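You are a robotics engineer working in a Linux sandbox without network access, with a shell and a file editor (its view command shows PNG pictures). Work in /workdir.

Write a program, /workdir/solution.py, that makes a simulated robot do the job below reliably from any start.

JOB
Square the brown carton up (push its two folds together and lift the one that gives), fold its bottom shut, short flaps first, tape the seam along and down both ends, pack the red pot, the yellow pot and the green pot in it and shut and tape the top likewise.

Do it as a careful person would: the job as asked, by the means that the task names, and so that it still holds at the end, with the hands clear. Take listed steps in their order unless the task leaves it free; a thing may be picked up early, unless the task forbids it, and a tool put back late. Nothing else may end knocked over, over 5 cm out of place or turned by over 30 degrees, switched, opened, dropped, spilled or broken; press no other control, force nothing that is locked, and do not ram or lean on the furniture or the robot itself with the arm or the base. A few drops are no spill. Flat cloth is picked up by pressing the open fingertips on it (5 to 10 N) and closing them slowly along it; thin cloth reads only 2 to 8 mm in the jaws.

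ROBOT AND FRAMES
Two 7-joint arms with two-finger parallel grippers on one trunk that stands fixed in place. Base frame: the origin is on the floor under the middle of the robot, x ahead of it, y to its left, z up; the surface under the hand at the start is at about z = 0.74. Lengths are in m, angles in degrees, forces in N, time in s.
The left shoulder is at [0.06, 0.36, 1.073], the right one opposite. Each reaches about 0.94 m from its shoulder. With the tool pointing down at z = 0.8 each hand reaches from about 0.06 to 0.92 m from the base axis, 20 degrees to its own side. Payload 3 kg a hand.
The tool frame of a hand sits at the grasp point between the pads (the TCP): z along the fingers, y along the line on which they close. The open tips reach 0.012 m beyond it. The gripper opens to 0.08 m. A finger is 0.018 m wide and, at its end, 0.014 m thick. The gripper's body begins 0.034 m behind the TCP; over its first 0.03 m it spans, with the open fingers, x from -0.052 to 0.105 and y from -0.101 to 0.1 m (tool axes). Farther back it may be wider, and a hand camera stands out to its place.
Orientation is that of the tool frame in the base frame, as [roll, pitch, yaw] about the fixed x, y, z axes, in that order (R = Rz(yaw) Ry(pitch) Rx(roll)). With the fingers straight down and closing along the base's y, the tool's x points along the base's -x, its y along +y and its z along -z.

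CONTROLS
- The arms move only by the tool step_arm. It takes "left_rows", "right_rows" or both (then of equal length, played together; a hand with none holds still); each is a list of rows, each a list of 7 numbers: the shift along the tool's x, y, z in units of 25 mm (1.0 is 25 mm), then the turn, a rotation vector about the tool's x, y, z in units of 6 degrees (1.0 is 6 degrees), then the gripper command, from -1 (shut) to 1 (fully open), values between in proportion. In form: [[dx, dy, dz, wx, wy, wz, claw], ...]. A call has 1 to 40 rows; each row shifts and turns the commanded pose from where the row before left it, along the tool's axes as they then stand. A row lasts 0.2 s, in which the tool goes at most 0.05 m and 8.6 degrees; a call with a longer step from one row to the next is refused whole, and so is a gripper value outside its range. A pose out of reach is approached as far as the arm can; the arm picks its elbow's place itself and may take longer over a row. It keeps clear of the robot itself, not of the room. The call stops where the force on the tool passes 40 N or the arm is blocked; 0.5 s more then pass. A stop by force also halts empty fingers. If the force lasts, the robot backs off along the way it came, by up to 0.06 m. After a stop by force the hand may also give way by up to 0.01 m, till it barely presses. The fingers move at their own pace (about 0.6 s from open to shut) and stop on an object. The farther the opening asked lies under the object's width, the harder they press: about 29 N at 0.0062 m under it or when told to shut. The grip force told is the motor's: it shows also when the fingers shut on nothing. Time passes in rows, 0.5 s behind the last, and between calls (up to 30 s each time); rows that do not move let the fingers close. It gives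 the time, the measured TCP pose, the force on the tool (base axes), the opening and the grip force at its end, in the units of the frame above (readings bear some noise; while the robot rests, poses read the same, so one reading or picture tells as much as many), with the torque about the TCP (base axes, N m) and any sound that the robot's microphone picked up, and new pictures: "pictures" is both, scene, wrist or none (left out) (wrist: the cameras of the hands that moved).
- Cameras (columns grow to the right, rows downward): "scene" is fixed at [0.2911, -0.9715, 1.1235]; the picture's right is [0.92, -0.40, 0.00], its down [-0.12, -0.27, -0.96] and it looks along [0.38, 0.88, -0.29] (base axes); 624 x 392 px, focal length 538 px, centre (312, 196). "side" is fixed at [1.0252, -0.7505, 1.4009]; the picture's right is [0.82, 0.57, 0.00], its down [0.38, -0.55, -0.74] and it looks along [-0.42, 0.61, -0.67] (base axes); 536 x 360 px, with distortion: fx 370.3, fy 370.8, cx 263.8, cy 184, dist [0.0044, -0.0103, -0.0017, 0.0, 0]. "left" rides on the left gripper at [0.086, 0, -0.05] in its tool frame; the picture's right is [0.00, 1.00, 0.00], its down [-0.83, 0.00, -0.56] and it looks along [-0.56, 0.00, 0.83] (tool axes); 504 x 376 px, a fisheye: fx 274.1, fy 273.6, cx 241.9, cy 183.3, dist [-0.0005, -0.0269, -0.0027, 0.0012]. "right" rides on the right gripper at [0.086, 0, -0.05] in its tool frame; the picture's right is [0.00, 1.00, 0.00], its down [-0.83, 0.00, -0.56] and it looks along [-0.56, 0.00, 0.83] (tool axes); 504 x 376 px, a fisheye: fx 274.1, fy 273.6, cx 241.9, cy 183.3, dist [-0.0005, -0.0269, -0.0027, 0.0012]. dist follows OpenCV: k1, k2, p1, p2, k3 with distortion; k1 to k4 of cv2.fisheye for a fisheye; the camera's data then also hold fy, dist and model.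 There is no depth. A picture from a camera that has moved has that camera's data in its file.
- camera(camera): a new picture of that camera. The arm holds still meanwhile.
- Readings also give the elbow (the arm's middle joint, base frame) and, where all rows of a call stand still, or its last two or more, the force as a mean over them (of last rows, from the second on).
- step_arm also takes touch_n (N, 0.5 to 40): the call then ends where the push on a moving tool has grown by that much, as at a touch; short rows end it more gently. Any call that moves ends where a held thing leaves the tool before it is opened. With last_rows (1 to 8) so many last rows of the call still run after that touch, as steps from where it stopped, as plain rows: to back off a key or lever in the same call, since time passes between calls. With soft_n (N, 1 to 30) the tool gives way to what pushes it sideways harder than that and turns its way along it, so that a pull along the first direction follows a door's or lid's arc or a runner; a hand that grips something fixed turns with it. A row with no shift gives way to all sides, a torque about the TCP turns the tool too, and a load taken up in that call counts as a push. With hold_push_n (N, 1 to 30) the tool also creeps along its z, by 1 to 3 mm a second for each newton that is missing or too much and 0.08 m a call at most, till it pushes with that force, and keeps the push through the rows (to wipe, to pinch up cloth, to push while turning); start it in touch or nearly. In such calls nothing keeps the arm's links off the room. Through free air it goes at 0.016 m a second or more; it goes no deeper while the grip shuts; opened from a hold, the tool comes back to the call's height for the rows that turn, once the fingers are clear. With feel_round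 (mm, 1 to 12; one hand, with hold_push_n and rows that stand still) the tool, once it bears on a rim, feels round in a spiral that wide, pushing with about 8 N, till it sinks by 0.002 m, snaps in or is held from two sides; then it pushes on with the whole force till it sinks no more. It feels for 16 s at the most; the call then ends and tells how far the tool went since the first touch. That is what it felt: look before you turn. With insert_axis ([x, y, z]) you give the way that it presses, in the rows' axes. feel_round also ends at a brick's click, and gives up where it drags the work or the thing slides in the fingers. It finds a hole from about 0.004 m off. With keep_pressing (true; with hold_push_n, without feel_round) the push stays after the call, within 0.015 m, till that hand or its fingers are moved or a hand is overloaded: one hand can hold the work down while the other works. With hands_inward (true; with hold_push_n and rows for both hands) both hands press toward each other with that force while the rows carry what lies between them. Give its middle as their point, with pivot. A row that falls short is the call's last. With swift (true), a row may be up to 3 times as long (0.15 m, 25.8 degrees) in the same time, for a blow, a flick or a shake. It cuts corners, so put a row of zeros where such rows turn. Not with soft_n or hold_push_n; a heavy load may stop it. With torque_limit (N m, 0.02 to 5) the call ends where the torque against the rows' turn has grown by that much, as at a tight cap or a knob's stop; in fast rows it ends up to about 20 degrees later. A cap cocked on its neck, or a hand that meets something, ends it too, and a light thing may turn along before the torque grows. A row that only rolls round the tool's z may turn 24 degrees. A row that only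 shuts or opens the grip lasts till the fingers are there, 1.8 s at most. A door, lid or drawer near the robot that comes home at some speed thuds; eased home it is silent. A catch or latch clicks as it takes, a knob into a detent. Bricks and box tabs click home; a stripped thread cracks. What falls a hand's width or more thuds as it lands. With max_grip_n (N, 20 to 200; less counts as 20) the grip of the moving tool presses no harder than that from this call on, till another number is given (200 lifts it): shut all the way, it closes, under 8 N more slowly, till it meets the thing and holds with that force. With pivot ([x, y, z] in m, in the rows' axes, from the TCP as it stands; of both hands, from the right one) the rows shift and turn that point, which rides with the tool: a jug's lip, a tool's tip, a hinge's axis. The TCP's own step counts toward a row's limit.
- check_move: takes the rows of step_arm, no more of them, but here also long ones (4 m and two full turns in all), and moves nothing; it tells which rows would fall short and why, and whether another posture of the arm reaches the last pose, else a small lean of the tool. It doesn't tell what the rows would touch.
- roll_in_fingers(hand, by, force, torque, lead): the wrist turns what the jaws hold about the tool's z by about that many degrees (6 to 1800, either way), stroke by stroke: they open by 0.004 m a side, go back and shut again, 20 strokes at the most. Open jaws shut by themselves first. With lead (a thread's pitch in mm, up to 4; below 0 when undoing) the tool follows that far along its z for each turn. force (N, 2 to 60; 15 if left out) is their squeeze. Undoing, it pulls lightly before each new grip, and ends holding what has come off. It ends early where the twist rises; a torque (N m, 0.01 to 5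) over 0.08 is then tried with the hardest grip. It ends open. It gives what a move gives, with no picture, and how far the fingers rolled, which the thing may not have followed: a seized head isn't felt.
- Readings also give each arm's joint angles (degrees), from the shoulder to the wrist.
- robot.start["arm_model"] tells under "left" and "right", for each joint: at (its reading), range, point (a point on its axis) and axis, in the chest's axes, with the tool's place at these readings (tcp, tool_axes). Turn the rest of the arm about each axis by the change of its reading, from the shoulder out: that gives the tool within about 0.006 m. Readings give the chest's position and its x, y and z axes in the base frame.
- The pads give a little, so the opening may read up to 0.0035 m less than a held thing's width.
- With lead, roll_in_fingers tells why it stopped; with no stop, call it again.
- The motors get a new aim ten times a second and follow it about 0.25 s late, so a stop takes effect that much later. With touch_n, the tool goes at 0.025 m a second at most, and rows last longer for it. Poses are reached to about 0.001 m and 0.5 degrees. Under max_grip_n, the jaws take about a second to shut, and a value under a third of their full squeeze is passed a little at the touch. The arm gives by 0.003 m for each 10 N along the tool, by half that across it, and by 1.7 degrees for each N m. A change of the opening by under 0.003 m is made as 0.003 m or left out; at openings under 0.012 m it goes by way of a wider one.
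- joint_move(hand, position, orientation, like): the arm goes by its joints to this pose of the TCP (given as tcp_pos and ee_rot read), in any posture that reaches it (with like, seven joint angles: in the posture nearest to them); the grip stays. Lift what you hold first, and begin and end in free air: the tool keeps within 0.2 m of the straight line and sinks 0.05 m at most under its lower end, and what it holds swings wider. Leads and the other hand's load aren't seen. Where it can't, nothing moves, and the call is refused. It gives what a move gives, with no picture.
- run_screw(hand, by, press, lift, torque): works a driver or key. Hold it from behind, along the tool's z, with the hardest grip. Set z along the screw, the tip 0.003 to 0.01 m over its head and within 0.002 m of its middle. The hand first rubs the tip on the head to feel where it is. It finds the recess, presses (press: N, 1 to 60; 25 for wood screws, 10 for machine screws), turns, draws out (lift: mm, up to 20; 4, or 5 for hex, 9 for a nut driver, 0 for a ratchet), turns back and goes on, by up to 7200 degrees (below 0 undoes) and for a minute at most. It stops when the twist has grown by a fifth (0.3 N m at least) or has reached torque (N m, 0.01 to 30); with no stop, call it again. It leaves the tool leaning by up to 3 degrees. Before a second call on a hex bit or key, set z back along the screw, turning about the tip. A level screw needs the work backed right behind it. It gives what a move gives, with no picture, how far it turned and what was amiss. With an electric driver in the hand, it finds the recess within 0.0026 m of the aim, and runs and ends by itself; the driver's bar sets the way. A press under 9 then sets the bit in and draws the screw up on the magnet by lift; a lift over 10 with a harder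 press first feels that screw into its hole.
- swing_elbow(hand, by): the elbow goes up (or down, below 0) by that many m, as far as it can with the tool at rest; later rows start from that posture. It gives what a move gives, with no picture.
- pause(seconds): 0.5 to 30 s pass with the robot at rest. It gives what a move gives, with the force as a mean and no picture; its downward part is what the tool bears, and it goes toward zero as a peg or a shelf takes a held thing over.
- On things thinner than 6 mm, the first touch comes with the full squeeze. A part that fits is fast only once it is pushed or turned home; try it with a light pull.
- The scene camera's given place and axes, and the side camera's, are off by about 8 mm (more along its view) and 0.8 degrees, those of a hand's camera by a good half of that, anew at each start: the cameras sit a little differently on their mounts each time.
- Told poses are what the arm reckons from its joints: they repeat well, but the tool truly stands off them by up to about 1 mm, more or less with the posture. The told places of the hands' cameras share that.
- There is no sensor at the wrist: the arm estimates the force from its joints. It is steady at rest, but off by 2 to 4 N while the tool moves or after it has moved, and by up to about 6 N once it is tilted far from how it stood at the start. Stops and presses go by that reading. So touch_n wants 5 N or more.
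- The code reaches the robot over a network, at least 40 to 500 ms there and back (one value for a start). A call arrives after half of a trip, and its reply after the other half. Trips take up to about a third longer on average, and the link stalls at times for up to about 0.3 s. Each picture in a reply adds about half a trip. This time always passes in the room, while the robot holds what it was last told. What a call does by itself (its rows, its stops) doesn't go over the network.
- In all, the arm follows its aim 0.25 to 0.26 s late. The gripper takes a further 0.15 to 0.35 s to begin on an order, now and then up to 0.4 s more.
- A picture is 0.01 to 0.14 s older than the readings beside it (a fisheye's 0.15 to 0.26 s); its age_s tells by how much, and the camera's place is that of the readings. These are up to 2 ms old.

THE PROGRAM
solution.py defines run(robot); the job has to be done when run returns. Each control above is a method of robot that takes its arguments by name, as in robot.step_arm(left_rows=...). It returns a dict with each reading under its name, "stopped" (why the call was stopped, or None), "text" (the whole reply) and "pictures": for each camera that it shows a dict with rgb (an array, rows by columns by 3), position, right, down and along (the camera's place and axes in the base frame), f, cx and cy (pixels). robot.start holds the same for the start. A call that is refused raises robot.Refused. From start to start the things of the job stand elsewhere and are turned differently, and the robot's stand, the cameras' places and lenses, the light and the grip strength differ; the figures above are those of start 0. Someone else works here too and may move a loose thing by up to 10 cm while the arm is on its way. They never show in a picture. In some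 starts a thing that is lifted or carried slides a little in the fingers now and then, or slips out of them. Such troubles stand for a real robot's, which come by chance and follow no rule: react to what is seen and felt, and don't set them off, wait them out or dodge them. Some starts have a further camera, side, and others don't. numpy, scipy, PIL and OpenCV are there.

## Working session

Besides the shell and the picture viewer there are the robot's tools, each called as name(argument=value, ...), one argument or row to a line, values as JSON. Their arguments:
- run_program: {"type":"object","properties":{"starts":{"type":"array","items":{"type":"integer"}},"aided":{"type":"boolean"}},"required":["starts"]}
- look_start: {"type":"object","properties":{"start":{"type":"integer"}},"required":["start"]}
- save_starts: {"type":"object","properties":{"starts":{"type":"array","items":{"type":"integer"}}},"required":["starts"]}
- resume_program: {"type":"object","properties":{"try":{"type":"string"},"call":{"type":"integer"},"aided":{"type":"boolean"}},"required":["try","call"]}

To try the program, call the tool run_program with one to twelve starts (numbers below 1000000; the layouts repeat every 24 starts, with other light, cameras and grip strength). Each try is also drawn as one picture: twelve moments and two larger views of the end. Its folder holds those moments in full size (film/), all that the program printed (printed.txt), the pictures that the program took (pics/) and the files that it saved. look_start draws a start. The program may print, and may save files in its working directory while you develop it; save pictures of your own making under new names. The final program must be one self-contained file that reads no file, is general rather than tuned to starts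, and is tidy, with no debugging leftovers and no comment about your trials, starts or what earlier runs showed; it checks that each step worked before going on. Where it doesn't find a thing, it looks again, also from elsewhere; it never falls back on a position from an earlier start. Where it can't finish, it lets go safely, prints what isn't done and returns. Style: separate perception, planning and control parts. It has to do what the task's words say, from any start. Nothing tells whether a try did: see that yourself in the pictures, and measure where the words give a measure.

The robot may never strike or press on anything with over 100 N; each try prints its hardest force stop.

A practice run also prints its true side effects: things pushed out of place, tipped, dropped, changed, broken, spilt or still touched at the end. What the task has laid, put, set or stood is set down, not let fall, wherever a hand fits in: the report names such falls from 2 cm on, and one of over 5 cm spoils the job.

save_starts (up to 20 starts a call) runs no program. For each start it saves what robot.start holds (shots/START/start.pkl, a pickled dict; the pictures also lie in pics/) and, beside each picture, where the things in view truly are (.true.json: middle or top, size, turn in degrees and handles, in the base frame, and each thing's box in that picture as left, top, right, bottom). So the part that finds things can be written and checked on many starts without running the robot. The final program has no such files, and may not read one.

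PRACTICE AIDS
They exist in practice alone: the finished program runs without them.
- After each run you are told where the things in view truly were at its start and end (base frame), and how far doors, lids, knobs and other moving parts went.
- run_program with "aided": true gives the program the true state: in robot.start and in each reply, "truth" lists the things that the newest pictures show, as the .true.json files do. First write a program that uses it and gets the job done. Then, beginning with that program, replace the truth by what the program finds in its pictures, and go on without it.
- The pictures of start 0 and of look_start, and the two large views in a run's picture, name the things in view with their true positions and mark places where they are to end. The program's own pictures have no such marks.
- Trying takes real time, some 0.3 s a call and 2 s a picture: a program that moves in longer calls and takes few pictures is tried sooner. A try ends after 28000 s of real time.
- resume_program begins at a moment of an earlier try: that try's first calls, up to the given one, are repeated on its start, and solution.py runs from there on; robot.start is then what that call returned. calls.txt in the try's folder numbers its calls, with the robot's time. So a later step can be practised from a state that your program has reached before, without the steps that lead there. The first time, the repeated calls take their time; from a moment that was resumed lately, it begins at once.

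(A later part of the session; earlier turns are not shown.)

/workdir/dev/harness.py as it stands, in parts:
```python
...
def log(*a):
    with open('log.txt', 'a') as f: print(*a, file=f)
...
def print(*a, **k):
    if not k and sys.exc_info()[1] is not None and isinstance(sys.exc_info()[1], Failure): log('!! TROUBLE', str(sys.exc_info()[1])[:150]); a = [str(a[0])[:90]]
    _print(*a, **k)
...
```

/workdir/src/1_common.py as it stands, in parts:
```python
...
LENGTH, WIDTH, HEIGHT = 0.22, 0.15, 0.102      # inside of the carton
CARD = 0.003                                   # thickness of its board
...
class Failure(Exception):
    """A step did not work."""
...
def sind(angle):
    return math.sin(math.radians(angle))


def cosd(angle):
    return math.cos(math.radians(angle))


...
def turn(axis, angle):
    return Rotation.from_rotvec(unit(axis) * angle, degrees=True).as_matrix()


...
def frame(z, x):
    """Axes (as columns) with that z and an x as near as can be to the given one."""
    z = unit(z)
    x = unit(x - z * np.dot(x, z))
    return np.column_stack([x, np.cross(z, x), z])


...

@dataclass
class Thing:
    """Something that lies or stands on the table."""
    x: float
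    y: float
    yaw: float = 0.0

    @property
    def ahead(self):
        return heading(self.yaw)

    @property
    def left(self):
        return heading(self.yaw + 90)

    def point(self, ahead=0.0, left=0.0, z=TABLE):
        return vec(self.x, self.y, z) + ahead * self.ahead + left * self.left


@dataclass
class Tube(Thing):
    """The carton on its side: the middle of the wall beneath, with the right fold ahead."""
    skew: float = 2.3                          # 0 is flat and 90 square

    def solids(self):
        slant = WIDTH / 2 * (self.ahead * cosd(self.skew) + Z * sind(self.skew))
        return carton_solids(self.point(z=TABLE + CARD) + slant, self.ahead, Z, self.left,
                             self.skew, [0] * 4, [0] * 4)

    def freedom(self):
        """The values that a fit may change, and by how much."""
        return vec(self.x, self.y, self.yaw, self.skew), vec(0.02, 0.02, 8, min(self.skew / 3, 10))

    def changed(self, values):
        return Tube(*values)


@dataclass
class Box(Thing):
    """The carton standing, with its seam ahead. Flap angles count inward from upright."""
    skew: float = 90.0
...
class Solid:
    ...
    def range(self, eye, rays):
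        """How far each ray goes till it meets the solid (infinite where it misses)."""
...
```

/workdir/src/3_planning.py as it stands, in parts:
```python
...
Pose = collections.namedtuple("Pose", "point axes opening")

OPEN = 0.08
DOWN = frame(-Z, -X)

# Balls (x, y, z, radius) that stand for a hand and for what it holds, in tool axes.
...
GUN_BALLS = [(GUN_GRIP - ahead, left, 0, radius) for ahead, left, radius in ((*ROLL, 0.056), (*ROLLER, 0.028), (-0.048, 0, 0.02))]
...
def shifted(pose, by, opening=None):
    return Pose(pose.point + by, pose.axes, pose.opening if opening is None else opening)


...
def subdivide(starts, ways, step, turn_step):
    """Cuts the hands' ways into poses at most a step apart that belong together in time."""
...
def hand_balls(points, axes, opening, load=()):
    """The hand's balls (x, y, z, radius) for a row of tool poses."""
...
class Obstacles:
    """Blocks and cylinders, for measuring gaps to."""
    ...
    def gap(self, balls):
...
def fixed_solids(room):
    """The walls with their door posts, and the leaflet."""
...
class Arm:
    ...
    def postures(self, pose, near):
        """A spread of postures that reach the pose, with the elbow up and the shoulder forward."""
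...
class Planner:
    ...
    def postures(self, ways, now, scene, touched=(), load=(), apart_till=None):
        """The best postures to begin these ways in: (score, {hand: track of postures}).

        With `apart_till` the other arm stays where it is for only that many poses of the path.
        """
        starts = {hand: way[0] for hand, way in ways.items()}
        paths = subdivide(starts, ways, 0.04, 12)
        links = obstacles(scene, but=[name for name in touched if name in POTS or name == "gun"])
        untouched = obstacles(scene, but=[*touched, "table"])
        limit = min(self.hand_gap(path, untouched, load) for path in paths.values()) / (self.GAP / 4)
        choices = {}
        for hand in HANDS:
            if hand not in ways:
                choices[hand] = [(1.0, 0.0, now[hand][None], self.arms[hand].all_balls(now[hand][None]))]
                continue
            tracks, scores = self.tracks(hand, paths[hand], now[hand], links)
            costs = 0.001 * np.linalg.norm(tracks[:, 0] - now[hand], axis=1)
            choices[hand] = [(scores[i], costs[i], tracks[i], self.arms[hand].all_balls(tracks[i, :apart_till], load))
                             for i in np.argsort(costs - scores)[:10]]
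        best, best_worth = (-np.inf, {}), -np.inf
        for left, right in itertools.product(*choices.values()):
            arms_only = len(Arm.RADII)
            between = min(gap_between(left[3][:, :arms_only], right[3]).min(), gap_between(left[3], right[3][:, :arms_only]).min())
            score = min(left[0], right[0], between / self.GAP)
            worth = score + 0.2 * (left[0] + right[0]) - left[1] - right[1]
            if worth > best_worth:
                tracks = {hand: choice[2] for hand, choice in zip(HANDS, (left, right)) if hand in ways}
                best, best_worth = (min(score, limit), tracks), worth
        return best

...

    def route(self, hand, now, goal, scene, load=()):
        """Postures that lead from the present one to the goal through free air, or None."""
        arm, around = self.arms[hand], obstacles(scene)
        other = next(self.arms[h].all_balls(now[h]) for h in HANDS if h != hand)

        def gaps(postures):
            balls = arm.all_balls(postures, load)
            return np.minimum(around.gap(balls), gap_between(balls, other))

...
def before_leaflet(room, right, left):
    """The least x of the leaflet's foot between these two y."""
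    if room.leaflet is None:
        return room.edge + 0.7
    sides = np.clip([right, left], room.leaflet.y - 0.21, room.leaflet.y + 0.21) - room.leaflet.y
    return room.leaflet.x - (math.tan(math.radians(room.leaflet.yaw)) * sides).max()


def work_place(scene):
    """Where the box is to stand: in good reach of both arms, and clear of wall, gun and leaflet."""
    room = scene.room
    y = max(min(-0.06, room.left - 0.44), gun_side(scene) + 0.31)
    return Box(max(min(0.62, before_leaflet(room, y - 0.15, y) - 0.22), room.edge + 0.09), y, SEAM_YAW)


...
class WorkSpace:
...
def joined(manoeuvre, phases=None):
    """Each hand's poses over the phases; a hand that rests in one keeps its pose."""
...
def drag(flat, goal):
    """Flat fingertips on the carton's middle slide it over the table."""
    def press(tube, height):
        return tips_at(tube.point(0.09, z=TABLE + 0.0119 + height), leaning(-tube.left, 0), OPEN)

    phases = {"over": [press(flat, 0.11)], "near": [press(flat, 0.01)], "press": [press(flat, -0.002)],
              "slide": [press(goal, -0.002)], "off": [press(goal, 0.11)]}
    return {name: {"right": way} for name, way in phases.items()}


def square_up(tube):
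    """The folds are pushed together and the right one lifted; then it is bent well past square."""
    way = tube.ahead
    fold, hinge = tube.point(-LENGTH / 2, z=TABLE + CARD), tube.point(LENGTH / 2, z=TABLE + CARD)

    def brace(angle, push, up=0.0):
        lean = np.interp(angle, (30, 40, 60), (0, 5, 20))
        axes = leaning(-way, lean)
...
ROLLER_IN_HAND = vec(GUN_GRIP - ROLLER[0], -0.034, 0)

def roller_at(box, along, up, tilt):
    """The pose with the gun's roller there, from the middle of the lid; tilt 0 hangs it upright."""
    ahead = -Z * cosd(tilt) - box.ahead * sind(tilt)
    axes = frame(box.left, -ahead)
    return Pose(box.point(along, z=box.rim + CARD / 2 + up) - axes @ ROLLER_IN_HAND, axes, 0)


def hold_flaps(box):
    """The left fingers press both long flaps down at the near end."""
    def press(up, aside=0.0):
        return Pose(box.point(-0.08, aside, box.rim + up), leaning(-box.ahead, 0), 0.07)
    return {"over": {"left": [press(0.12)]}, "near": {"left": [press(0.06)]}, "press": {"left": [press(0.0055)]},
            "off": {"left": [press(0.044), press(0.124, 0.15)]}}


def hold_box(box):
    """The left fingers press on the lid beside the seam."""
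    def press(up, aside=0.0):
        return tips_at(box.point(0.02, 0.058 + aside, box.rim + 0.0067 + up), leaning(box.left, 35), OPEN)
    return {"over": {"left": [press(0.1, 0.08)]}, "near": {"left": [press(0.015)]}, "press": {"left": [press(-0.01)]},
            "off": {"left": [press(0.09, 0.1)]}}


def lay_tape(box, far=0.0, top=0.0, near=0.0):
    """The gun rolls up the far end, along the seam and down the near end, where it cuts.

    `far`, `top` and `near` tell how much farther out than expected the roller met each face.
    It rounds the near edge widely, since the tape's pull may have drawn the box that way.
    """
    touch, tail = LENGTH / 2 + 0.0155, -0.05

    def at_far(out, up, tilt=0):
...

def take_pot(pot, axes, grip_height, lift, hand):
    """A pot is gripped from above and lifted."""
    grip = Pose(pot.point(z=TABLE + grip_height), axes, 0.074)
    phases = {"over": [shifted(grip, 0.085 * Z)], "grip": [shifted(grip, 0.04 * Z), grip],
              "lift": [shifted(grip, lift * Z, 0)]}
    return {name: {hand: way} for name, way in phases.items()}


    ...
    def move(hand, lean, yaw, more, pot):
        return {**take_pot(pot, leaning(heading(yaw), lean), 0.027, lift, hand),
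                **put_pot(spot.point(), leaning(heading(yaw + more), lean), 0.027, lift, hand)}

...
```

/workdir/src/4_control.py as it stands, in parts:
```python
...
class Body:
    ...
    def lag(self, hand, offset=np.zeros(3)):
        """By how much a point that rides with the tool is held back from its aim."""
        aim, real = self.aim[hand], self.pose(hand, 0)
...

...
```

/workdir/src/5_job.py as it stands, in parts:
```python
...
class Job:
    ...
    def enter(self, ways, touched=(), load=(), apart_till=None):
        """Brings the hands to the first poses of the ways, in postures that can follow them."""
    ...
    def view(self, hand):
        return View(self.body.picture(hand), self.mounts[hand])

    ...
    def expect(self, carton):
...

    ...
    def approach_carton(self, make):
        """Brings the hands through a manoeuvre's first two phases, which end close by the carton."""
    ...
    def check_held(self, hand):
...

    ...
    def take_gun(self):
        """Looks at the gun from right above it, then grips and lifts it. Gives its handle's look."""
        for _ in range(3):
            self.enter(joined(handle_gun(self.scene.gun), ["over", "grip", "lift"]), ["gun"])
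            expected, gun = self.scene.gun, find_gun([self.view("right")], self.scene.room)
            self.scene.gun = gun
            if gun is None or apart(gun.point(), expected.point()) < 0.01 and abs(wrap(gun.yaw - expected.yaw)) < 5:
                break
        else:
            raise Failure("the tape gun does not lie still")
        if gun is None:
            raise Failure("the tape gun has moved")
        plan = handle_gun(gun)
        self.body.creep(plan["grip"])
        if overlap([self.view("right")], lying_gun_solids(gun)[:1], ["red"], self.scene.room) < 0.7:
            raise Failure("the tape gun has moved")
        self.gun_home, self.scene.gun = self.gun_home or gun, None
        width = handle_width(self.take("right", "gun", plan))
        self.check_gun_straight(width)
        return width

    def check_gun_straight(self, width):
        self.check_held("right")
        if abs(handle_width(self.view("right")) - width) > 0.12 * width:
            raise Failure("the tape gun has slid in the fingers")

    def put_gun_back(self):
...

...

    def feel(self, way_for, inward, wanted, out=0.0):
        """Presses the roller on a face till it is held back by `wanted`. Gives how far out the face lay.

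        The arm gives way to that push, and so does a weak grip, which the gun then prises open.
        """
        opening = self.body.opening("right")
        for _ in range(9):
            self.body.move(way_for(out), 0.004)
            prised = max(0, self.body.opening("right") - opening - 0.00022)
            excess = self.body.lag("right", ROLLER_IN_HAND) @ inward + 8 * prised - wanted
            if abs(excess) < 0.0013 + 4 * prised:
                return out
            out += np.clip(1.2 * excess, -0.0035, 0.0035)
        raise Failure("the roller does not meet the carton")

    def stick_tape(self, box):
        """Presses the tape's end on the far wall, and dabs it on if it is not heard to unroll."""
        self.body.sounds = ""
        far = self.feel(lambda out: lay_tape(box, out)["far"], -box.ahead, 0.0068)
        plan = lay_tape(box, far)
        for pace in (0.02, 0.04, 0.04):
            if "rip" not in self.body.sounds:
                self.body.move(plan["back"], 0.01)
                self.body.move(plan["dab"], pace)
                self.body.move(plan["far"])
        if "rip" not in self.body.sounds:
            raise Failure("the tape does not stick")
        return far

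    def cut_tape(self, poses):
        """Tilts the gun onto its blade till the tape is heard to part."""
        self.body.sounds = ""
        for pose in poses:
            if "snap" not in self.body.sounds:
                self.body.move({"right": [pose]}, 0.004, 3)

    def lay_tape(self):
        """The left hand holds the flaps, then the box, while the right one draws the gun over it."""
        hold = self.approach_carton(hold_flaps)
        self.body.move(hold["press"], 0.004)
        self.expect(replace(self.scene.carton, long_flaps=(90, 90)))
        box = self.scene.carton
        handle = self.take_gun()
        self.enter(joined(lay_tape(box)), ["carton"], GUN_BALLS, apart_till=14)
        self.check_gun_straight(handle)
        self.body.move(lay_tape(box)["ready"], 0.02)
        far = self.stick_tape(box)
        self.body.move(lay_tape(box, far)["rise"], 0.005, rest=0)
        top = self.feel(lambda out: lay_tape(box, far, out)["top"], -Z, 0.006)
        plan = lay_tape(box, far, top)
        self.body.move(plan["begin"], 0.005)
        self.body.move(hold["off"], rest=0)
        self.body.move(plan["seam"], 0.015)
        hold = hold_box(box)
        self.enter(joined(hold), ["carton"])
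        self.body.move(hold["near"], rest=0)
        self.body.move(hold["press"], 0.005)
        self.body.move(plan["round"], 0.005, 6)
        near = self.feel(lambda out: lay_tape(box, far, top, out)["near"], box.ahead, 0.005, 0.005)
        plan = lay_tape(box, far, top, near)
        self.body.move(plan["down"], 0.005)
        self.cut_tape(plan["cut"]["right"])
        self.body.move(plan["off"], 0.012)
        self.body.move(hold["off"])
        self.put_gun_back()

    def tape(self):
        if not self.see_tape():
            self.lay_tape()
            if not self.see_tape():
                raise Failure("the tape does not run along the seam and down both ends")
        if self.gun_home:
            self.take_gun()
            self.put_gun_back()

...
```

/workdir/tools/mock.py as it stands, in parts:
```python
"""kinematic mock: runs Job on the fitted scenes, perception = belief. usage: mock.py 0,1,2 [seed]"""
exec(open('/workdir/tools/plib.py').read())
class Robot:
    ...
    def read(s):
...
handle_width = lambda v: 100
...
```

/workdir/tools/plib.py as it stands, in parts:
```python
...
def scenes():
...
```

resume_program(
  try="077_start41",
  call=199,
  aided=true,
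)

```text
start 41: the program ran to its end; ended at 383 s after 65 calls; force stops 0; side effects: mail carton back bottom is still touched; mail carton front bottom is still touched; mail gun is still touched; picture: runs/078_start41/film.png
truly, at the start (base frame, m): brown carton middle [0.671, -0.167, 0.742], turned -92.0 degrees; red pot middle [0.55, 0.119, 0.76], turned -1.0 degrees; brown carton inside top [0.626, -0.165, 0.818], turned -92.0 degrees; yellow pot middle [0.502, -0.014, 0.76], turned 105.0 degrees; green pot middle [0.699, 0.071, 0.76], turned -85.0 degrees; brown carton back bottom flap middle [0.576, -0.313, 0.751], turned to 0.0 degrees (shut 90.0, open 0.0); brown carton right bottom flap middle [0.578, -0.348, 0.744], turned to -0.0 degrees (shut 90.0, open 0.0); brown carton front bottom flap middle [0.582, -0.163, 0.742], turned to 0.0 degrees (shut 90.0, open 0.0); brown carton back wall middle [0.665, -0.316, 0.751], turned to 178.0 degrees (shut 90.0, open 0.0); brown carton right wall middle [0.663, -0.352, 0.744], turned to 2.0 degrees (shut 90.0, open 0.0); brown carton left bottom flap middle [0.588, -0.128, 0.748], turned to 0.0 degrees (shut 90.0, open 0.0); brown carton left wall middle [0.672, -0.132, 0.748], turned to 2.0 degrees (shut 90.0, open 0.0); brown carton back top flap middle [0.754, -0.32, 0.751], turned to 0.0 degrees (shut 90.0, open 0.0); brown carton right top flap middle [0.748, -0.355, 0.744], turned to -0.0 degrees (shut 90.0, open 0.0); brown carton front top flap middle [0.76, -0.17, 0.742], turned to 0.0 degrees (shut 90.0, open 0.0); brown carton left top flap middle [0.757, -0.135, 0.748], turned to 0.0 degrees (shut 90.0, open 0.0)
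truly, at the end (base frame, m): brown carton middle [0.645, 0.011, 0.866], turned 157.0 degrees; red pot middle [0.566, 0.215, 0.76], turned -1.0 degrees; brown carton inside top [0.615, -0.06, 0.911], turned 157.0 degrees; yellow pot middle [0.476, 0.259, 0.76], turned 105.0 degrees; green pot middle [0.776, 0.139, 0.76], turned -85.0 degrees; brown carton right bottom flap middle [0.544, -0.031, 0.913], turned to 90.0 degrees (shut 90.0, open 0.0); red tape gun middle [0.771, -0.133, 1.016], turned -67.0 degrees; brown carton right wall middle [0.509, -0.015, 0.866], turned to 87.4 degrees (shut 90.0, open 0.0); brown carton back bottom flap middle [0.594, -0.093, 0.917], turned to 90.3 degrees (shut 90.0, open 0.0); brown carton front bottom flap middle [0.63, -0.024, 0.917], turned to 90.3 degrees (shut 90.0, open 0.0); brown carton back wall middle [0.579, -0.128, 0.866], turned to 92.6 degrees (shut 90.0, open 0.0); brown carton right top flap middle [0.509, -0.015, 0.781], turned to -0.0 degrees (shut 90.0, open 0.0); brown carton left bottom flap middle [0.68, -0.086, 0.913], turned to 90.0 degrees (shut 90.0, open 0.0); brown carton left wall middle [0.715, -0.102, 0.866], turned to 87.4 degrees (shut 90.0, open 0.0); brown carton back top flap middle [0.579, -0.127, 0.778], turned to 1.3 degrees (shut 90.0, open 0.0); brown carton front top flap middle [0.645, 0.01, 0.778], turned to 0.7 degrees (shut 90.0, open 0.0)
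truly, parts that move: brown carton back bottom flap turns from 90 (shut) to 0 (open) degrees: 0 at the start, 0 to 90.3 on the way, 90.3 at the end; brown carton right bottom flap turns from 90 (shut) to 0 (open) degrees: -0 at the start, -0 to 90 on the way, 90 at the end; brown carton front bottom flap turns from 90 (shut) to 0 (open) degrees: 0 at the start, 0 to 90.3 on the way, 90.3 at the end; brown carton back wall turns from 90 (shut) to 0 (open) degrees: 178 at the start, 92.6 to 178 on the way, 92.6 at the end; brown carton right wall turns from 90 (shut) to 0 (open) degrees: 2 at the start, 2 to 87.4 on the way, 87.4 at the end; brown carton left bottom flap turns from 90 (shut) to 0 (open) degrees: 0 at the start, 0 to 90 on the way, 90 at the end; brown carton left wall turns from 90 (shut) to 0 (open) degrees: 2 at the start, 2 to 87.4 on the way, 87.4 at the end; brown carton back top flap turns from 90 (shut) to 0 (open) degrees: 0 at the start, 0 to 1.6 on the way, 1.3 at the end
```

```bash
cd /workdir && grep -E "\^|sag|INHAND|width|TROUBLE|Error" runs/078_start41/log.txt | cut -c1-370
```

```text
 INHAND red ta [-30.  17.   1.] tilt 0 #216 cam r #217 320s ["lift"], 0.025) r lag[0.1 0.4 -0.2] F[1 1 -3] o22.0 roller[0.1 0.5 0.9]  
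    handle_width 144.0
 INHAND red ta [-30.  17.   1.] tilt 1 #218 cam r    handle_width 145.0
 INHAND red ta [-30.  17.   2.] tilt 91 #222 cam r    handle_width 148.5
   sag 0.932474505053142
      ^ 0.0022 -0.005 0 -66:-2.0/2.0/22.0 -66:-2.2/2.2/22.0 -60:-2.2/2.0/22.0 -54:-2.4/2.2/22.0 -48:-2.4/2.3/22.0 -42:-2.2/2.6/22.0
      ^ 0.0028 -0.005 0 -66:-1.9/2.3/22.0 -66:-2.3/2.5/22.0 -60:-2.7/2.6/22.0 -54:-2.9/2.6/22.0 -48:-3.0/3.1/22.0 -42:-2.7/2.6/22.0
      ^ 0.0034 -0.005 0 -66:-2.9/2.7/22.0 -66:-3.6/3.1/22.0 -60:-3.9/3.1/22.0 -54:-4.3/3.0/22.0 -48:-4.6/3.0/22.0 -42:-5.0/2.7/22.0
      ^ 0.0034 0.002 0 -66:-5.7/3.4/22.0 -66:-5.6/3.4/22.0 -60:-5.6/3.2/22.0 -54:-5.8/3.0/22.2 -48:-6.2/3.0/22.2 -42:-6.6/3.0/22.2
      ^ 0.0034 -0.012 0 -66:-7.0/3.3/22.2 -66:-7.1/3.1/22.2 -60:-7.4/3.0/22.2 -54:-7.8/3.5/22.4 -48:-7.7/3.1/22.4 -42:-8.0/3.4/22.4
 INHAND red ta [-31.  17.   1.] tilt 90 #264 cam r
```

```bash
cd /workdir; cat > /tmp/t6.py <<'EOF'
exec(open('/workdir/tools/plib.py').read())
S=scenes()
for n,sc in S.items():
    pl=work_place(sc); r=sc.room
    ob=Obstacles(fixed_solids(r)); o=[]
    for closed in (False,True):
        box=replace(pl,closed_below=closed,long_flaps=(90,90),short_flaps=(92,92))
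        o.append(' '.join('%4.0f'%(1000*min(ob.gap(hand_balls(*roller_at(box,0.1255+out,-0.05,t),GUN_BALLS)) for out in (0.008,))) for t in (0,20,30,40,50,60)))
    print('%2d edge %.2f leaf %.2f,%.2f,%3.0f box %.3f %.3f d=%.3f |'%(n,r.edge,r.leaflet.x,r.leaflet.y,r.leaflet.yaw,pl.x,pl.y,before_leaflet(r,pl.y-.15,pl.y)-pl.x),' | '.join(o))
EOF
OMP_NUM_THREADS=1 python3 /tmp/t6.py; cat tools/mock.py | head -80
```

```text
 0 edge 0.48 leaf 0.88,-0.22, -3 box 0.620 -0.060 d=0.263 |   98   60   34   11   -8  -21 |   72   34    8  -15  -22  -24
 1 edge 0.58 leaf 1.03,-0.33,  9 box 0.665 -0.060 d=0.328 |  156  120  104   89   65   31 |  131   95   79   64   40    6
 2 edge 0.53 leaf 0.98,-0.17,  3 box 0.620 -0.060 d=0.356 |  186  149  131  108   87   52 |  160  123  105   83   62   27
 3 edge 0.34 leaf 0.80,-0.26, -6 box 0.585 -0.060 d=0.220 |   63   20   -7  -22  -22  -28 |   37   -5  -22  -33  -45  -54
 4 edge 0.48 leaf 0.90,-0.19,-12 box 0.620 -0.060 d=0.277 |  121   73   45   21    3  -20 |   96   47   20   -4  -22  -24
 5 edge 0.48 leaf 0.95,-0.23,-10 box 0.620 -0.060 d=0.335 |  173  126   99   75   57   26 |  147  101   73   50   32    1
 6 edge 0.43 leaf 0.90,-0.23, -0 box 0.620 -0.060 d=0.284 |  115   77   55   32   14  -20 |   90   52   29    7  -13  -22
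 7 edge 0.53 leaf 1.00,-0.23, -0 box 0.620 -0.060 d=0.383 |  207  170  147  124  105   70 |  182  144  122   99   80   45
 8 edge 0.53 leaf 1.00,-0.13,  0 box 0.620 -0.060 d=0.384 |  209  171  149  126  107   71 |  183  146  124  101   82   46
 9 edge 0.48 leaf 0.95,-0.28,  0 box 0.620 -0.060 d=0.334 |  162  124  102   79   60   24 |  136   99   76   54   34   -1
10 edge 0.48 leaf 0.86,-0.27, 14 box 0.592 -0.060 d=0.220 |   69   35   19    6   -6  -20 |   43    9   -6  -19  -30  -39
11 edge 0.43 leaf 0.89,-0.24,  1 box 0.620 -0.060 d=0.266 |   98   61   40   17   -1  -20 |   73   35   14   -9  -22  -24
12 edge 0.57 leaf 1.08,-0.17, -0 box 0.660 -0.060 d=0.423 |  245  207  185  162  143  107 |  220  182  159  136  117   82
14 edge 0.48 leaf 0.88,-0.02,  3 box 0.620 -0.060 d=0.259 |   95   58   40   18    1  -20 |   69   32   14   -7  -20  -20
15 edge 0.48 leaf 0.92,-0.16,  6 box 0.620 -0.060 d=0.289 |  125   89   73   52   30   -5 |  100   63   47   27    5  -20
16 edge 0.53 leaf 0.99,-0.22, -9 box 0.620 -0.105 d=0.365 |  200  155  127  104   85   54 |  174  129  102   78   60   29
17 edge 0.43 leaf 0.84,-0.19,-10 box 0.614 -0.060 d=0.220 |   67   20   -8  -22  -22  -25 |   42   -5  -22  -29  -41  -50
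18 edge 0.48 leaf 0.90,-0.35,  3 box 0.620 -0.060 d=0.274 |  105   67   49   26    8  -20 |   80   42   24    1  -20  -22
19 edge 0.53 leaf 1.01,-0.25, -5 box 0.620 -0.060 d=0.398 |  227  187  160  137  118   85 |  202  162  134  111   93   59
20 edge 0.43 leaf 0.91,-0.21,  7 box 0.620 -0.060 d=0.270 |  109   73   57   38   16  -19 |   83   47   31   13  -10  -20
21 edge 0.48 leaf 0.94,-0.17,-11 box 0.620 -0.060 d=0.317 |  157  109   81   58   39   10 |  132   84   56   33   14  -15
23 edge 0.48 leaf 0.95,-0.18, -4 box 0.620 -0.060 d=0.330 |  163  124   96   73   55   21 |  138   98   71   48   30   -4
"""kinematic mock: runs Job on the fitted scenes, perception = belief. usage: mock.py 0,1,2 [seed]"""
exec(open('/workdir/tools/plib.py').read())
class Robot:
    class Refused(Exception): pass
    def __init__(s, start):
        s.start = start; s.arms = {h: Arm(start, h) for h in HANDS}; s.q = {h: vec(*start[h + '_joint angles']) for h in HANDS}; s.o = {h: .08 for h in HANDS}
        s.aim = {h: Pose(*s.arms[h].chain(s.q[h])[:2], 0) for h in HANDS}; s.n = 0
        start.update(s.read())
    def read(s):
        r = {}
        for h in HANDS:
            r.update({h + '_tcp_pos': s.aim[h].point, h + '_ee_rot': euler(s.aim[h].axes), h + '_joint angles': s.q[h], h + '_opening': s.o[h]})
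        s.n += 1; return r
    def step_arm(s, **a):
        r = {}
        for h in HANDS:
            for row in a.get(h + '_rows', []):
                p = s.aim[h]; s.aim[h] = Pose(p.point + p.axes @ vec(*row[:3]) * .025, p.axes @ Rotation.from_rotvec(vec(*row[3:6]) * 6, degrees=True).as_matrix(), 0)
                q, miss, _ = s.arms[h].solve(s.q[h][None], s.aim[h], 4); s.q[h] = q[0]
                if miss[0] > .004: r['stopped'] = 'out of reach %s %.3f' % (h, miss[0])
                o = (row[6] + 1) * .04
                near = lambda p, d: apart(p, s.aim[h].point) < d and s.aim[h].point[2] < .8
                if o > 0.001: s.o[h] = o
                elif s.o[h] > .058 or s.o[h] == .05:
                    sc = JOB.scene; s.o[h] = .054 if JOB.pot_grip and near(JOB.pot_grip.point, .02) else .022 if JOB.gun_home and near(JOB.gun_home.point(GUN_GRIP), .02) else .003
        return {**s.read(), **r}
    def joint_move(s, hand, position, orientation, like):
        s.aim[hand] = Pose(vec(*position), Rotation.from_euler('xyz', orientation, degrees=True).as_matrix(), 0)
        s.q[hand] = s.arms[hand].solve(vec(*like)[None], s.aim[hand], 5)[0][0]; return s.read()
class J(Job):
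    def view(s, hand): return None
    def enter(s, ways, touched=(), load=(), apart_till=None):
        sc, tr = s.planner.postures(ways, s.body.postures(), s.scene, touched, load, apart_till)
        if sc < 0.1: OUT.append('%s %.2f%s' % (STEP, sc, why(s.planner, ways, tr, s.scene, touched, load, s.body.postures()) if tr else ''))
        return Job.enter(s, ways, touched, load, apart_till)
    def bring_to_box(s, c):
        OUT.append('%s bring' % STEP); Job.bring_to_box(s, c)
    def view_from(s, hand, poses):
        r = Job.view_from(s, hand, poses)
        if not r: OUT.append('%s noview %s' % (STEP, hand))
        return r
    def feel(s, way_for, inward, wanted, out=0.0):
        s.body.move(way_for(0)); return 0
handle_width = lambda v: 100
seam_is_taped = lambda v, box: min(box.long_flaps) > 80
end_is_taped = pot_in_box = lambda *a: True
overlap = lambda *a: 1.0
find_carton = lambda v, g, *a: g[0]
find_pot = lambda v, c, sc: sc.pots[c]
find_gun = lambda v, r: JOB.scene.gun
if os.path.exists('/workdir/tools/mock_extra.py'): exec(open('/workdir/tools/mock_extra.py').read())
import builtins, io
S = scenes()
for n in ([int(a) for a in sys.argv[1].split(',')] if sys.argv[1] != 'all' else list(S)):
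    t0 = time.time(); OUT = []; R = Robot(pickle.load(open(f'/workdir/data/survey{n}.pkl', 'rb'))['start']); JOB = J(R); JOB.scene = S[n]; JOB.place = work_place(S[n])
    rng = np.random.default_rng(n * 100 + int(sys.argv[2])) if len(sys.argv) > 2 else None
    for k, (name, step) in list(enumerate(JOB.steps()))[1:]:
        STEP = str(k)
        if rng is not None and k == 10:
            for _ in range(100):
                c = POTS[rng.integers(3)]; p = JOB.scene.pots[c]; q = p.point() + heading(rng.uniform(0, 360)) * rng.uniform(.04, .1); rm = JOB.scene.room
                if obstacles(JOB.scene, [c, 'table']).gap(np.r_[q[:2], TABLE + .02, .035][None]) > 0 and q[0] > rm.edge + .03: break
            JOB.scene.pots[c] = Thing(*q[:2]); OUT.append('moved %s %s' % (c, q[:2].round(2)))
        with contextlib.redirect_stdout(io.StringIO()) as text: ok = JOB.attempt(step)
        if text.getvalue(): OUT.append('%d TROUBLE %s' % (k, text.getvalue()[:120]))
        if not ok: OUT.append('FAILED %d' % k); break
        if k == 1: OUT.append(' '.join('%.2f,%.2f' % (p.x, p.y) for p in JOB.scene.pots.values()))
    print(n, 'M %.2f %.2f %ds %dc' % (JOB.place.x, JOB.place.y, time.time() - t0, R.n), ' | '.join(OUT)[:600], flush=True)
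```

```bash
cd /workdir && for r in 063_start34 063_start41 063_start39 064_start41 065_start41; do echo "--- $r"; awk '/== 7 /,/== 8 /' runs/$r/log.txt | grep -E "\"rise\"|way_for|\"down\"|\"begin\"|\"seam\"|\"round\"|\"cut\"|pose\]" | sed -E 's/ #([0-9]+) [0-9]+s/\1/; s/way_for\(out\), 0.004\)/feel/; s/, 0\.0[0-9]+[^ ]*//; s/lay_tape\(box, far\)//; s/F\[[^]]*\]//; s/r lag//; s/roller//' | awk '/rise/{n++} n>=1 && n<=1' | cut -c1-90 | head -16; done
```

```text
--- 063_start34
225 ["rise"] rest [0.2 0.3 -0.3]  o22.0 [ 0.2  0.2 -0.3]  
226 feel [0.6 -1.2 -5.9]  o22.0 [-1.  -0.9 -5.9] rip 
227 ["begin"] [-0.8 -0.4 -5.7]  o22.0 [-3.8  0.2 -5.7] rip, rip 
229 ["seam"] [-0.1 -1.4 -5.6]  o22.0 [-1.4 -1.4 -5.7] rip, rip, rip 
234 ["round"] 6) [0.6 -0.2 -0.5]  o22.0 [ 0.9  0.1 -0.2]  
235 ["round"] 6) [0.9 0.1 0.0]  o22.0 [1.  0.4 0. ]  
236 feel [2.5 -0.6 -0.4]  o22.0 [ 3.9 -1.   1.2] rip 
237 ["down"] [1.8 -0.5 -0.9]  o22.0 [ 2.8 -0.8  0.3] rip 
238 ["cut"] 3) [1.1 -0.4 0.1]  o22.8 [ 2.1 -0.2  0.4] snap 
307 feel [-0.8 1.4 -0.6]  o22.0 [-4.2  3.2  0.1] rip 
308 feel [-1.5 1.5 -0.0]  o22.4 [-4.9  3.2  0.7]  
--- 063_start41
227 ["rise"] rest [0.7 -0.3 0.2]  o22.0 [ 1.  -0.3  0.2]  
228 feel [0.2 -1.4 -6.8]  o22.0 [-0.7 -1.3 -6.8] rip 
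229 ["begin"] [0.4 -0.9 -6.9]  o22.0 [-2.1  0.1 -6.9] rip 
231 ["seam"] [-0.6 -1.5 -6.1]  o22.0 [-3.3 -1.  -6.3] rip, rip 
236 ["round"] 6) [1.7 -0.3 -0.9]  o22.0 [ 1.6 -0.2 -1.1]  
237 ["round"] 6) [1.1 -0.3 -0.9]  o22.0 [ 1.  -0.2 -1.1]  
238 feel [1.5 -0.7 -0.8]  o22.0 [ 1.5 -0.6 -0.8]  
239 feel [2.1 -0.9 -1.2]  o22.0 [ 3.1 -1.3 -0. ] rip 
240 feel [3.2 -1.2 -1.3]  o22.0 [ 4.2 -1.9  0.1]  
241 ["down"] [2.5 -1.1 -1.3]  o22.0 [ 3.3 -1.7 -0.1] rip 
242 ["cut"] 3) [1.8 -0.3 -0.6]  o22.6 [ 2.4 -0.8 -0.3] snap 
312 feel [-1.1 1.5 -0.6]  o22.6 [-3.5  2.6 -0.1]  
313 feel [-1.2 1.8 0.1]  o22.8 [-3.7  3.   0.6]  
314 feel [-0.9 1.3 -0.1]  o23.2 [-3.5  2.8  0.5]  
315 feel [-1.3 1.9 -0.1]  o23.4 [-4.3  3.3  0.5]  
316 feel [-1.4 2.0 -0.0]  o23.6 [-4.3  3.5  0.6]  
--- 063_start39
223 ["rise"] rest [0.5 0.1 0.0]  o22.1 [ 0.7 -0.4 -0. ] rip, rip 
224 feel [0.4 -1.1 -6.8]  o21.8 [-0.6 -0.4 -6.8] rip 
225 ["begin"] [-0.4 -0.7 -6.5]  o22.1 [-3.1  0.1 -6.5] rip, rip 
227 ["seam"] [-0.8 -0.8 -6.1]  o22.1 [-3.6 -0.4 -6.3] rip, rip 
232 ["round"] 6) [1.4 -0.0 -0.5]  o21.8 [ 1.6 -0.2 -0.2]  
233 ["round"] 6) [1.1 -0.0 -1.3]  o21.8 [ 1.3 -0.2 -1. ]  
234 feel [0.5 -0.3 -0.7]  o21.8 [ 1.3 -0.2  0. ]  
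235 feel [1.0 -0.4 -1.5]  o22.1 [ 2.8 -1.   0.6] rip 
236 feel [2.1 -1.0 -1.0]  o22.3 [ 3.5 -1.8  0.9]  
237 ["down"] [1.2 -0.9 -0.8]  o22.3 [ 2.5 -1.9  1.1] rip 
238 ["cut"] 3) [0.2 0.4 -0.4]  o22.9 [ 1.6 -0.7  0.3] snap 
--- 064_start41
230 ["rise"] rest [0.7 0.6 -0.1]  o22.0 [ 0.9  0.5 -0.1] rip, rip 
231 feel [0.2 -2.2 -9.8]  o22.0 [-1.2 -2.4 -9.8] rip 
232 feel [-0.1 -1.8 -6.4]  o22.0 [-1.  -2.4 -6.4]  
233 ["begin"] [0.1 -0.8 -6.0]  o22.0 [-1.5 -0.  -6. ] rip 
235 ["seam"] [-0.7 -0.7 -5.7]  o22.0 [-3.2 -0.6 -5.9] rip, rip, rip 
240 ["round"] 6) [0.5 0.7 -0.6]  o22.0 [ 0.8  1.  -0.3]  
241 ["round"] 6) [0.5 -0.2 -0.2]  o22.0 [0.8 0.1 0.1]  
242 feel [1.6 -0.6 -1.2]  o22.0 [ 2.5 -1.2 -0. ] rip 
243 feel [1.3 -1.1 -1.5]  o22.4 [ 2.1 -1.7 -0.3]  
244 feel [1.6 -1.1 -1.4]  o22.6 [ 2.6 -1.8 -0. ] rip 
245 feel [1.8 -1.2 -1.5]  o22.8 [ 2.7 -2.1 -0.1]  
246 feel [1.5 -1.1 -1.5]  o23.2 [ 2.4 -2.  -0.1]  
247 feel [1.6 -1.0 -1.0]  o23.6 [ 2.4 -1.6  0.2]  
248 feel [1.5 -0.5 -1.2]  o23.8 [ 2.6 -0.9  0.2]  
249 feel [1.3 -0.3 -1.3]  o24.0 [ 2.3 -0.8  0.1]  
250 feel [1.2 -0.9 -0.5]  o24.4 [ 2.  -1.4  0.7]  
--- 065_start41
375 ["rise"] rest [0.4 0.0 0.5]  o22.0 [0.5 0.1 0.5]  
376 feel [0.3 -1.1 -7.4]  o22.0 [-1.1 -1.3 -7.4] snap, rip 
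377 feel [-0.2 -1.3 -5.7]  o22.0 [-1.2 -1.3 -5.7]  
378 ["begin"] [-1.4 -1.0 -5.9]  o22.0 [-3.7 -0.8 -5.9] rip, rip 
380 ["seam"] [-0.9 -0.7 -5.5]  o22.0 [-3.8 -0.4 -5.7] rip, rip 
385 ["round"] 6) [-0.0 -0.0 -0.7]  o22.0 [ 0.1  0.2 -0.7]  
386 ["round"] 6) [0.7 -0.0 -0.7]  o22.0 [ 0.9  0.5 -0.7]  
387 feel [1.1 -0.7 -0.7]  o22.0 [ 1.6 -0.6 -0.3]  
388 feel [1.5 -0.9 -0.5]  o22.0 [ 2.6 -0.8  0.6] rip 
389 feel [1.3 -0.7 -0.4]  o22.4 [ 2.5 -0.9  1. ] rip 
390 ["down"] [0.9 -1.1 -0.8]  o22.4 [ 1.9 -0.9  0.1] rip 
391 {"right": [pose]} 3) [0.0 0.0 0.0]  o22.6 [ 0.8 -0.6  0.8]  
392 {"right": [pose]} 3) [0.2 0.2 -0.1]  o22.6 [ 0.7 -0.   0.2]  
393 {"right": [pose]} 3) [0.0 -0.5 -0.6]  o22.6 [ 0.2 -0.8 -0.4] snap 
465 feel [-1.1 1.5 -0.1]  o22.4 [-4.1  2.7  0.5]  
```

```bash
cd /workdir && for r in 063_start34 065_start41; do echo "--- $r"; awk '/== 7 /,/== done/' runs/$r/log.txt | grep -E "\"rise\"|way_for|\"down\"|\"begin\"|\"seam\"|\"round\"|\"cut\"|pose\]|TROUBLE|taped|==|dab" | sed -E 's/ #([0-9]+) [0-9]+s/\1/; s/way_for\(out\), 0.004\)/feel/; s/, 0\.0[0-9]+[^ ]*//; s/lay_tape\(box, far\)//; s/F\[[^]]*\]//; s/r lag\[[^]]*\]//; s/roller\[[^]]*\]//; s/#[0-9]+ cam .//g; s/o2[0-9.]+//' | tr -s ' ' | cut -c1-70 | tr '\n' '|'; echo; done
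```

```text
--- 063_start34
== 7 tape the bottom call 199| taped 0.00|223 feel |224 feel |225 ["rise"] rest |226 feel rip |227 ["begin"] rip, rip |229 ["seam"] rip, rip, rip |234 ["round"] 6) |235 ["round"] 6) |236 feel rip |237 ["down"] rip |238 ["cut"] 3) snap | taped 1.00| taped 0.00|!! TROUBLE the tape does not run along the seam and down both ends| taped 1.00| taped 0.00|307 feel rip |308 feel |309 ["rise"] rest |310 feel snap, rip |311 ["begin"] rip |313 ["seam"] rip, rip |318 ["round"] 6) |319 ["round"] 6) |320 feel rip |321 feel |322 ["down"] rip |323 ["cut"] 3) snap | taped 1.00| taped 0.00|!! TROUBLE the tape does not run along the seam and down both ends| taped 1.00| taped 0.00|392 feel |393 feel |394 feel |395 feel rip |396 feel |397 feel |398 feel |399 feel |400 ["rise"] rest rip, rip |401 feel rip |402 ["begin"] rip |404 ["seam"] rip, rip, snap |410 ["round"] 6) |411 ["round"] 6) |412 feel |413 feel |414 feel |415 feel |416 feel |417 feel |418 feel |419 feel |420 feel |!! TROUBLE the roller does not meet the carton| taped 1.00| taped 1.00| taped 1.00|== 8 turn it over call 456|== 9 open its top call 475|== 10 pack the red pot call 490|== 11 pack the yellow pot call 511|!! TROUBLE a move was cut short: stopped in row 5 (left hand): the hel|== 12 pack the green pot call 555|== 13 fold the short top flaps call 579|== 14 fold the long top flaps call 595|== 15 tape the top call 610| taped 0.00|!! TROUBLE the tape gun has slid in the fingers| taped 0.00|!! TROUBLE a move was cut short: stopped in row 8 (left hand): the for| taped 0.00|695 feel |696 feel |697 feel |698 feel rip |699 feel snap, rip |700 feel |701 ["rise"] rest |702 feel snap, rip |703 ["begin"] rip |705 ["seam"] rip, rip, rip |710 ["round"] 6) |711 ["round"] 6) |712 feel |713 feel rip |714 ["down"]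 rip |715 ["cut"] 3) snap, rip, snap | taped 1.00| taped 0.00|!! TROUBLE the tape does not run along the seam and down both ends| taped 1.00| taped 0.00|779 feel |780 ["rise"] rest |781 feel rip |782 ["begin"] rip, rip |784 ["seam"] rip, rip, snap |790 ["round"] 6) |791 ["round"] 6) |792 feel |793 feel |794 feel |795 feel |796 feel |797 feel |798 feel |799 feel |800 feel |!! TROUBLE the roller does not meet the carton| taped 1.00| taped 0.00|!! TROUBLE the tape gun has slid in the fingers|
--- 065_start41
== 7 tape the bottom call 199|226 feel |228 ["dab"], pace) |231 ["dab"], pace) |234 ["dab"], pace) |!! TROUBLE the tape does not stick| taped 0.00|!! TROUBLE the tape gun has slid in the fingers| taped 0.00|!! TROUBLE the tape gun has slid in the fingers| taped 0.00|371 feel |373 ["dab"], pace) rip |375 ["rise"] rest |376 feel snap, rip |377 feel |378 ["begin"] rip, rip |380 ["seam"] rip, rip |385 ["round"] 6) |386 ["round"] 6) |387 feel |388 feel rip |389 feel rip |390 ["down"] rip |391 {"right": [pose]} 3) |392 {"right": [pose]} 3) |393 {"right": [pose]} 3) snap | taped 1.00| taped 0.00|!! TROUBLE the tape does not run along the seam and down both ends| taped 1.00| taped 0.00|465 feel |467 ["dab"], pace) rip |469 ["rise"] rest |470 feel snap, rip |471 feel |472 ["begin"] rip, rip |474 ["seam"] rip, rip, rip |479 ["round"] 6) |480 ["round"] 6) |481 feel rip |482 feel |483 feel |484 ["down"] rip |485 {"right": [pose]} 3) |486 {"right": [pose]} 3) |487 {"right": [pose]} 3) snap | taped 1.00| taped 0.00|!! TROUBLE the tape does not run along the seam and down both ends|
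```

```bash
cd /workdir && python3 - <<'EOF'
p='src/3_planning.py'; s=open(p).read()
old=s[s.index("def roller_at(box"):s.index("def hold_flaps(box)")]
s=s.replace(old,"")
old=s[s.index("def lay_tape(box"):s.index("def take_pot(pot")]
new='''@dataclass
class Taping:
    """The gun rolls up the far end, along the seam and down the near end, where it cuts.

    The more it is tilted at the far end, the less the roller's push twists it in the fingers.
    It rounds the near edge widely, since the tape's pull may have drawn the box that way.
    """
    box: Box
    tilt: float                 # at the far end
    sag: float = 0.0            # by how much the gun has turned in the fingers under its weight
    far: float = 0.0            # how much farther out than expected the roller met each face
    top: float = 0.0
    near: float = 0.005

    REACH = LENGTH / 2 + 0.0155

    def roller_at(self, along, up, tilt):
        """The pose with the roller there, from the middle of the lid; tilt 0 hangs the gun upright."""
        axes = frame(self.box.left, Z * cosd(tilt) + self.box.ahead * sind(tilt))
        point = self.box.point(along, z=self.box.rim + CARD / 2 + self.top + up) - axes @ ROLLER_IN_HAND
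        grip = axes @ turn(Y, -self.sag)
        return Pose(point, grip, 0)

    def plan(self):
        def at_far(out, up, tilt=self.tilt):
            return self.roller_at(self.REACH + out, up, tilt)

        def at_near(out, up, tilt=-60):
            return self.roller_at(-self.REACH - out, up, tilt)

        def cut(tilt):
            return at_near(near + max(0, 0.023 * cosd(tilt) + 0.014 * sind(tilt) - 0.012), tail, tilt)

        far, near, tail = self.far - 0.003, self.near - 0.005, -0.05
        phases = {
            "over": [shifted(at_far(0.025, 0.04, 0), -0.06 * self.box.left)],
            "ready": [at_far(0.012, 0.01, self.tilt / 2), at_far(0.008, tail)],
            "low": [at_far(far, tail)],
            "middle": [at_far(far - 0.001, -0.03)],
            "high": [at_far(far - 0.002, -0.01)],
            "rise": [at_far(far - 0.002, -0.002), at_far(far - 0.004, 0.008), at_far(min(far - 0.008, -0.014), 0.017),
                     at_far(-0.0255, 0.017, -5)],
            "top": [at_far(-0.0285, 0.006, -10)],
            "begin": [self.roller_at(0.05, 0.006, -10)],
            "seam": [self.roller_at(-0.05, 0.006, -10), at_near(-0.0225, 0.006, -15)],
            "round": [at_near(-0.0215, 0.016, -20), at_near(0, 0.017), at_near(0.014, 0.008), at_near(0.014, -0.017)],
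            "near": [at_near(near, -0.017)],
            "down": [at_near(near, tail)],
            "cut": [cut(tilt) for tilt in (-50, -46, -43, -40, -37, -34)],
            "off": [at_near(near + 0.04, tail, -40), at_near(near + 0.04, 0.07, -25)],
        }
        return {name: {"right": way} for name, way in phases.items()}


'''
s=s.replace(old,new)
s=s.replace("""        grip = axes @ turn(Y, -self.sag)
        return Pose(point, grip, 0)""","""        return Pose(point, axes @ turn(Y, -self.sag), 0)""")
s=s.replace("before_leaflet(room, y - 0.15, y) - 0.22)","before_leaflet(room, y - 0.15, y) - 0.285)")
open(p,'w').write(s)

p='src/5_job.py'; s=open(p).read()
old=s[s.index("    def feel(self"):s.index("    def cut_tape(self")]
new='''    def feel(self, taping, face, inward, wanted):
        """Presses the roller on a face till it is held back by `wanted`, and notes where the face lay.

        The arm gives way to that push, and so does a weak grip, which the gun then prises open.
        """
        opening = self.body.opening("right")
        for _ in range(9):
            self.body.move(taping.plan()[face], 0.004)
            prised = max(0, self.body.opening("right") - opening - 0.00022)
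            excess = self.body.lag("right", ROLLER_IN_HAND) @ inward + 8 * prised - wanted
            if abs(excess) < 0.0013 + 4 * prised:
                return
            setattr(taping, face, getattr(taping, face) + np.clip(1.2 * excess, -0.0035, 0.0035))
        raise Failure("the roller does not meet the carton")

    def stick_tape(self, taping):
        """Rolls up the far end in three stages, and presses harder in each till tape is heard to unroll."""
        self.body.sounds = ""
        for heard, (phase, pushes) in enumerate((("low", 10), ("middle", 4), ("high", 4))):
            self.body.move(taping.plan()[phase], 0.004)
            while pushes and self.body.sounds.count("rip") <= heard:
                taping.far, pushes = taping.far - 0.0015, pushes - 1
                self.body.move(taping.plan()[phase])
            if "rip" not in self.body.sounds:
                raise Failure("the tape does not stick")

'''
s=s.replace(old,new)
old=s[s.index("    def lay_tape(self"):s.index("    def tape(self")]
new='''    def lay_tape(self):
        """The left hand holds the flaps, then the box, while the right one draws the gun over it."""
        hold = self.approach_carton(hold_flaps)
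        self.body.move(hold["press"], 0.004)
        self.expect(replace(self.scene.carton, long_flaps=(90, 90)))
        box = self.scene.carton
        handle = self.take_gun()
        taping = self.planner.taping(self.body.postures(), self.scene)
        self.enter(joined(taping.plan()), ["carton"], GUN_BALLS, apart_till=taping.together())
        taping.sag = self.gun_sag(handle)
        self.body.move(taping.plan()["ready"], 0.02)
        self.stick_tape(taping)
        self.body.move(taping.plan()["rise"], 0.005, rest=0)
        self.feel(taping, "top", -Z, 0.006)
        self.body.move(taping.plan()["begin"], 0.005)
        self.body.move(hold["off"], rest=0)
        self.body.move(taping.plan()["seam"], 0.015)
        hold = hold_box(box)
        self.enter(joined(hold), ["carton"])
        self.body.move(hold["near"], rest=0)
        self.body.move(hold["press"], 0.005)
        self.body.move(taping.plan()["round"], 0.005, 6)
        self.feel(taping, "near", box.ahead, 0.005)
        self.body.move(taping.plan()["down"], 0.005)
        self.cut_tape(taping.plan()["cut"]["right"])
        self.body.move(taping.plan()["off"], 0.012)
        self.body.move(hold["off"])
        self.put_gun_back()

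'''
s=s.replace(old,new)
s=s.replace('''        self.check_gun_straight(width)
        return width

    def check_gun_straight(self, width):
        self.check_held("right")
        if abs(handle_width(self.view("right")) - width) > 0.12 * width:
            raise Failure("the tape gun has slid in the fingers")
''','''        self.gun_sag(width)
        return width

    def gun_sag(self, width):
        """By how many degrees the gun has sagged in the fingers since its handle looked that wide."""
        self.check_held("right")
        sag = math.log(max(handle_width(self.view("right")), 1) / width) / 0.033
        if not -4 < sag < 9:
            raise Failure("the tape gun has slid in the fingers")
        return sag
''')
open(p,'w').write(s)

p='src/3_planning.py'; s=open(p).read()
s=s.replace('''    def route(self, hand''','''    def taping(self, now, scene):
        """The way to tape the box with the gun tilted as far as there is room."""
        best, best_score = None, -np.inf
        for tilt in (45, 40, 35, 30, 25, 20, 10, 0):
            taping = Taping(scene.carton, tilt)
            score, _ = self.postures(joined(taping.plan()), now, scene, ["carton"], GUN_BALLS, taping.together())
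            if score > best_score:
                best, best_score = taping, score
            if score > 0.15:
                break
        return best

    def route(self, hand''')
s=s.replace('''        return {name: {"right": way} for name, way in phases.items()}


def take_pot(''','''        return {name: {"right": way} for name, way in phases.items()}

    def together(self):
        """For how many poses of its path the left hand still holds the flaps."""
        plan = self.plan()
        way = joined(plan, list(plan)[:list(plan).index("seam")])
        return len(subdivide({"right": way["right"][0]}, way, *PLANNING_STEP)["right"])


def take_pot(''')
s=s.replace("paths = subdivide(starts, ways, 0.04, 12)","paths = subdivide(starts, ways, *PLANNING_STEP)")
s=s.replace("OPEN = 0.08\n","OPEN = 0.08\nPLANNING_STEP = (0.04, 12)      # paths are checked every so many metres and degrees\n")
open(p,'w').write(s)

p='tools/mock.py'; s=open(p).read()
s=s.replace('''    def feel(s, way_for, inward, wanted, out=0.0):
        s.body.move(way_for(0)); return 0
''','''    def feel(s, taping, face, inward, wanted):
        if face == 'top': OUT.append('tilt %d' % taping.tilt)
        setattr(taping, face, 0); s.body.move(taping.plan()[face])
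''')
s=s.replace("        return {**s.read(), **r}","        return {**s.read(), **r, 'heard': 'rip'}")
open(p,'w').write(s)
EOF
export OMP_NUM_THREADS=1; (timeout 560 python3 tools/mock.py 0,3,4,6,10,11 > /tmp/m1.txt 2>&1 &  timeout 560 python3 tools/mock.py 14,17,18,20,1,12 > /tmp/m2.txt 2>&1; wait); cat /tmp/m1.txt /tmp/m2.txt
```

```text
0 M 0.60 -0.06 18s 294c 0.57,0.21 0.77,0.13 0.86,0.10 | tilt 45 | tilt 40
3 M 0.52 -0.06 18s 263c 0.47,0.22 0.68,0.15 0.56,0.26 | 7 -12.84[r j5 m0@25, r miss0.014@25, arms -0.062 /41] | 7 TROUBLE The arms cannot reach it.
 | tilt 40
4 M 0.61 -0.06 25s 297c 0.78,0.13 0.59,0.21 0.87,0.10 | tilt 45 | tilt 40
6 M 0.62 -0.06 16s 293c 0.78,0.14 0.57,0.23 0.66,0.26 | tilt 45 | tilt 40
10 M 0.57 -0.06 22s 297c 0.83,0.10 0.74,0.14 0.81,0.19 | tilt 45 | tilt 35
11 M 0.60 -0.06 16s 293c 0.55,0.29 0.48,0.24 0.78,0.30 | tilt 45 | tilt 40
14 M 0.59 -0.06 16s 283c 0.80,0.32 0.53,0.22 0.60,0.27 | tilt 45 | tilt 45
17 M 0.55 -0.06 18s 298c 0.72,0.14 0.57,0.20 0.48,0.23 | 7 0.07[r j5 m3@25, arms -0.061 /41] | tilt 0 | tilt 40
18 M 0.61 -0.06 17s 294c 0.62,0.21 0.77,0.15 0.53,0.24 | tilt 45 | tilt 45
20 M 0.61 -0.06 19s 295c 0.76,0.31 0.63,0.25 0.55,0.29 | tilt 45 | tilt 45
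1 M 0.67 -0.06 24s 294c 0.83,0.15 0.62,0.22 0.86,0.24 | tilt 40 | tilt 35
12 M 0.66 -0.06 19s 268c 0.69,0.22 0.83,0.14 0.62,0.27 | tilt 45 | tilt 40 | 15 TROUBLE A move was cut short: out of reach right 0.040.
```

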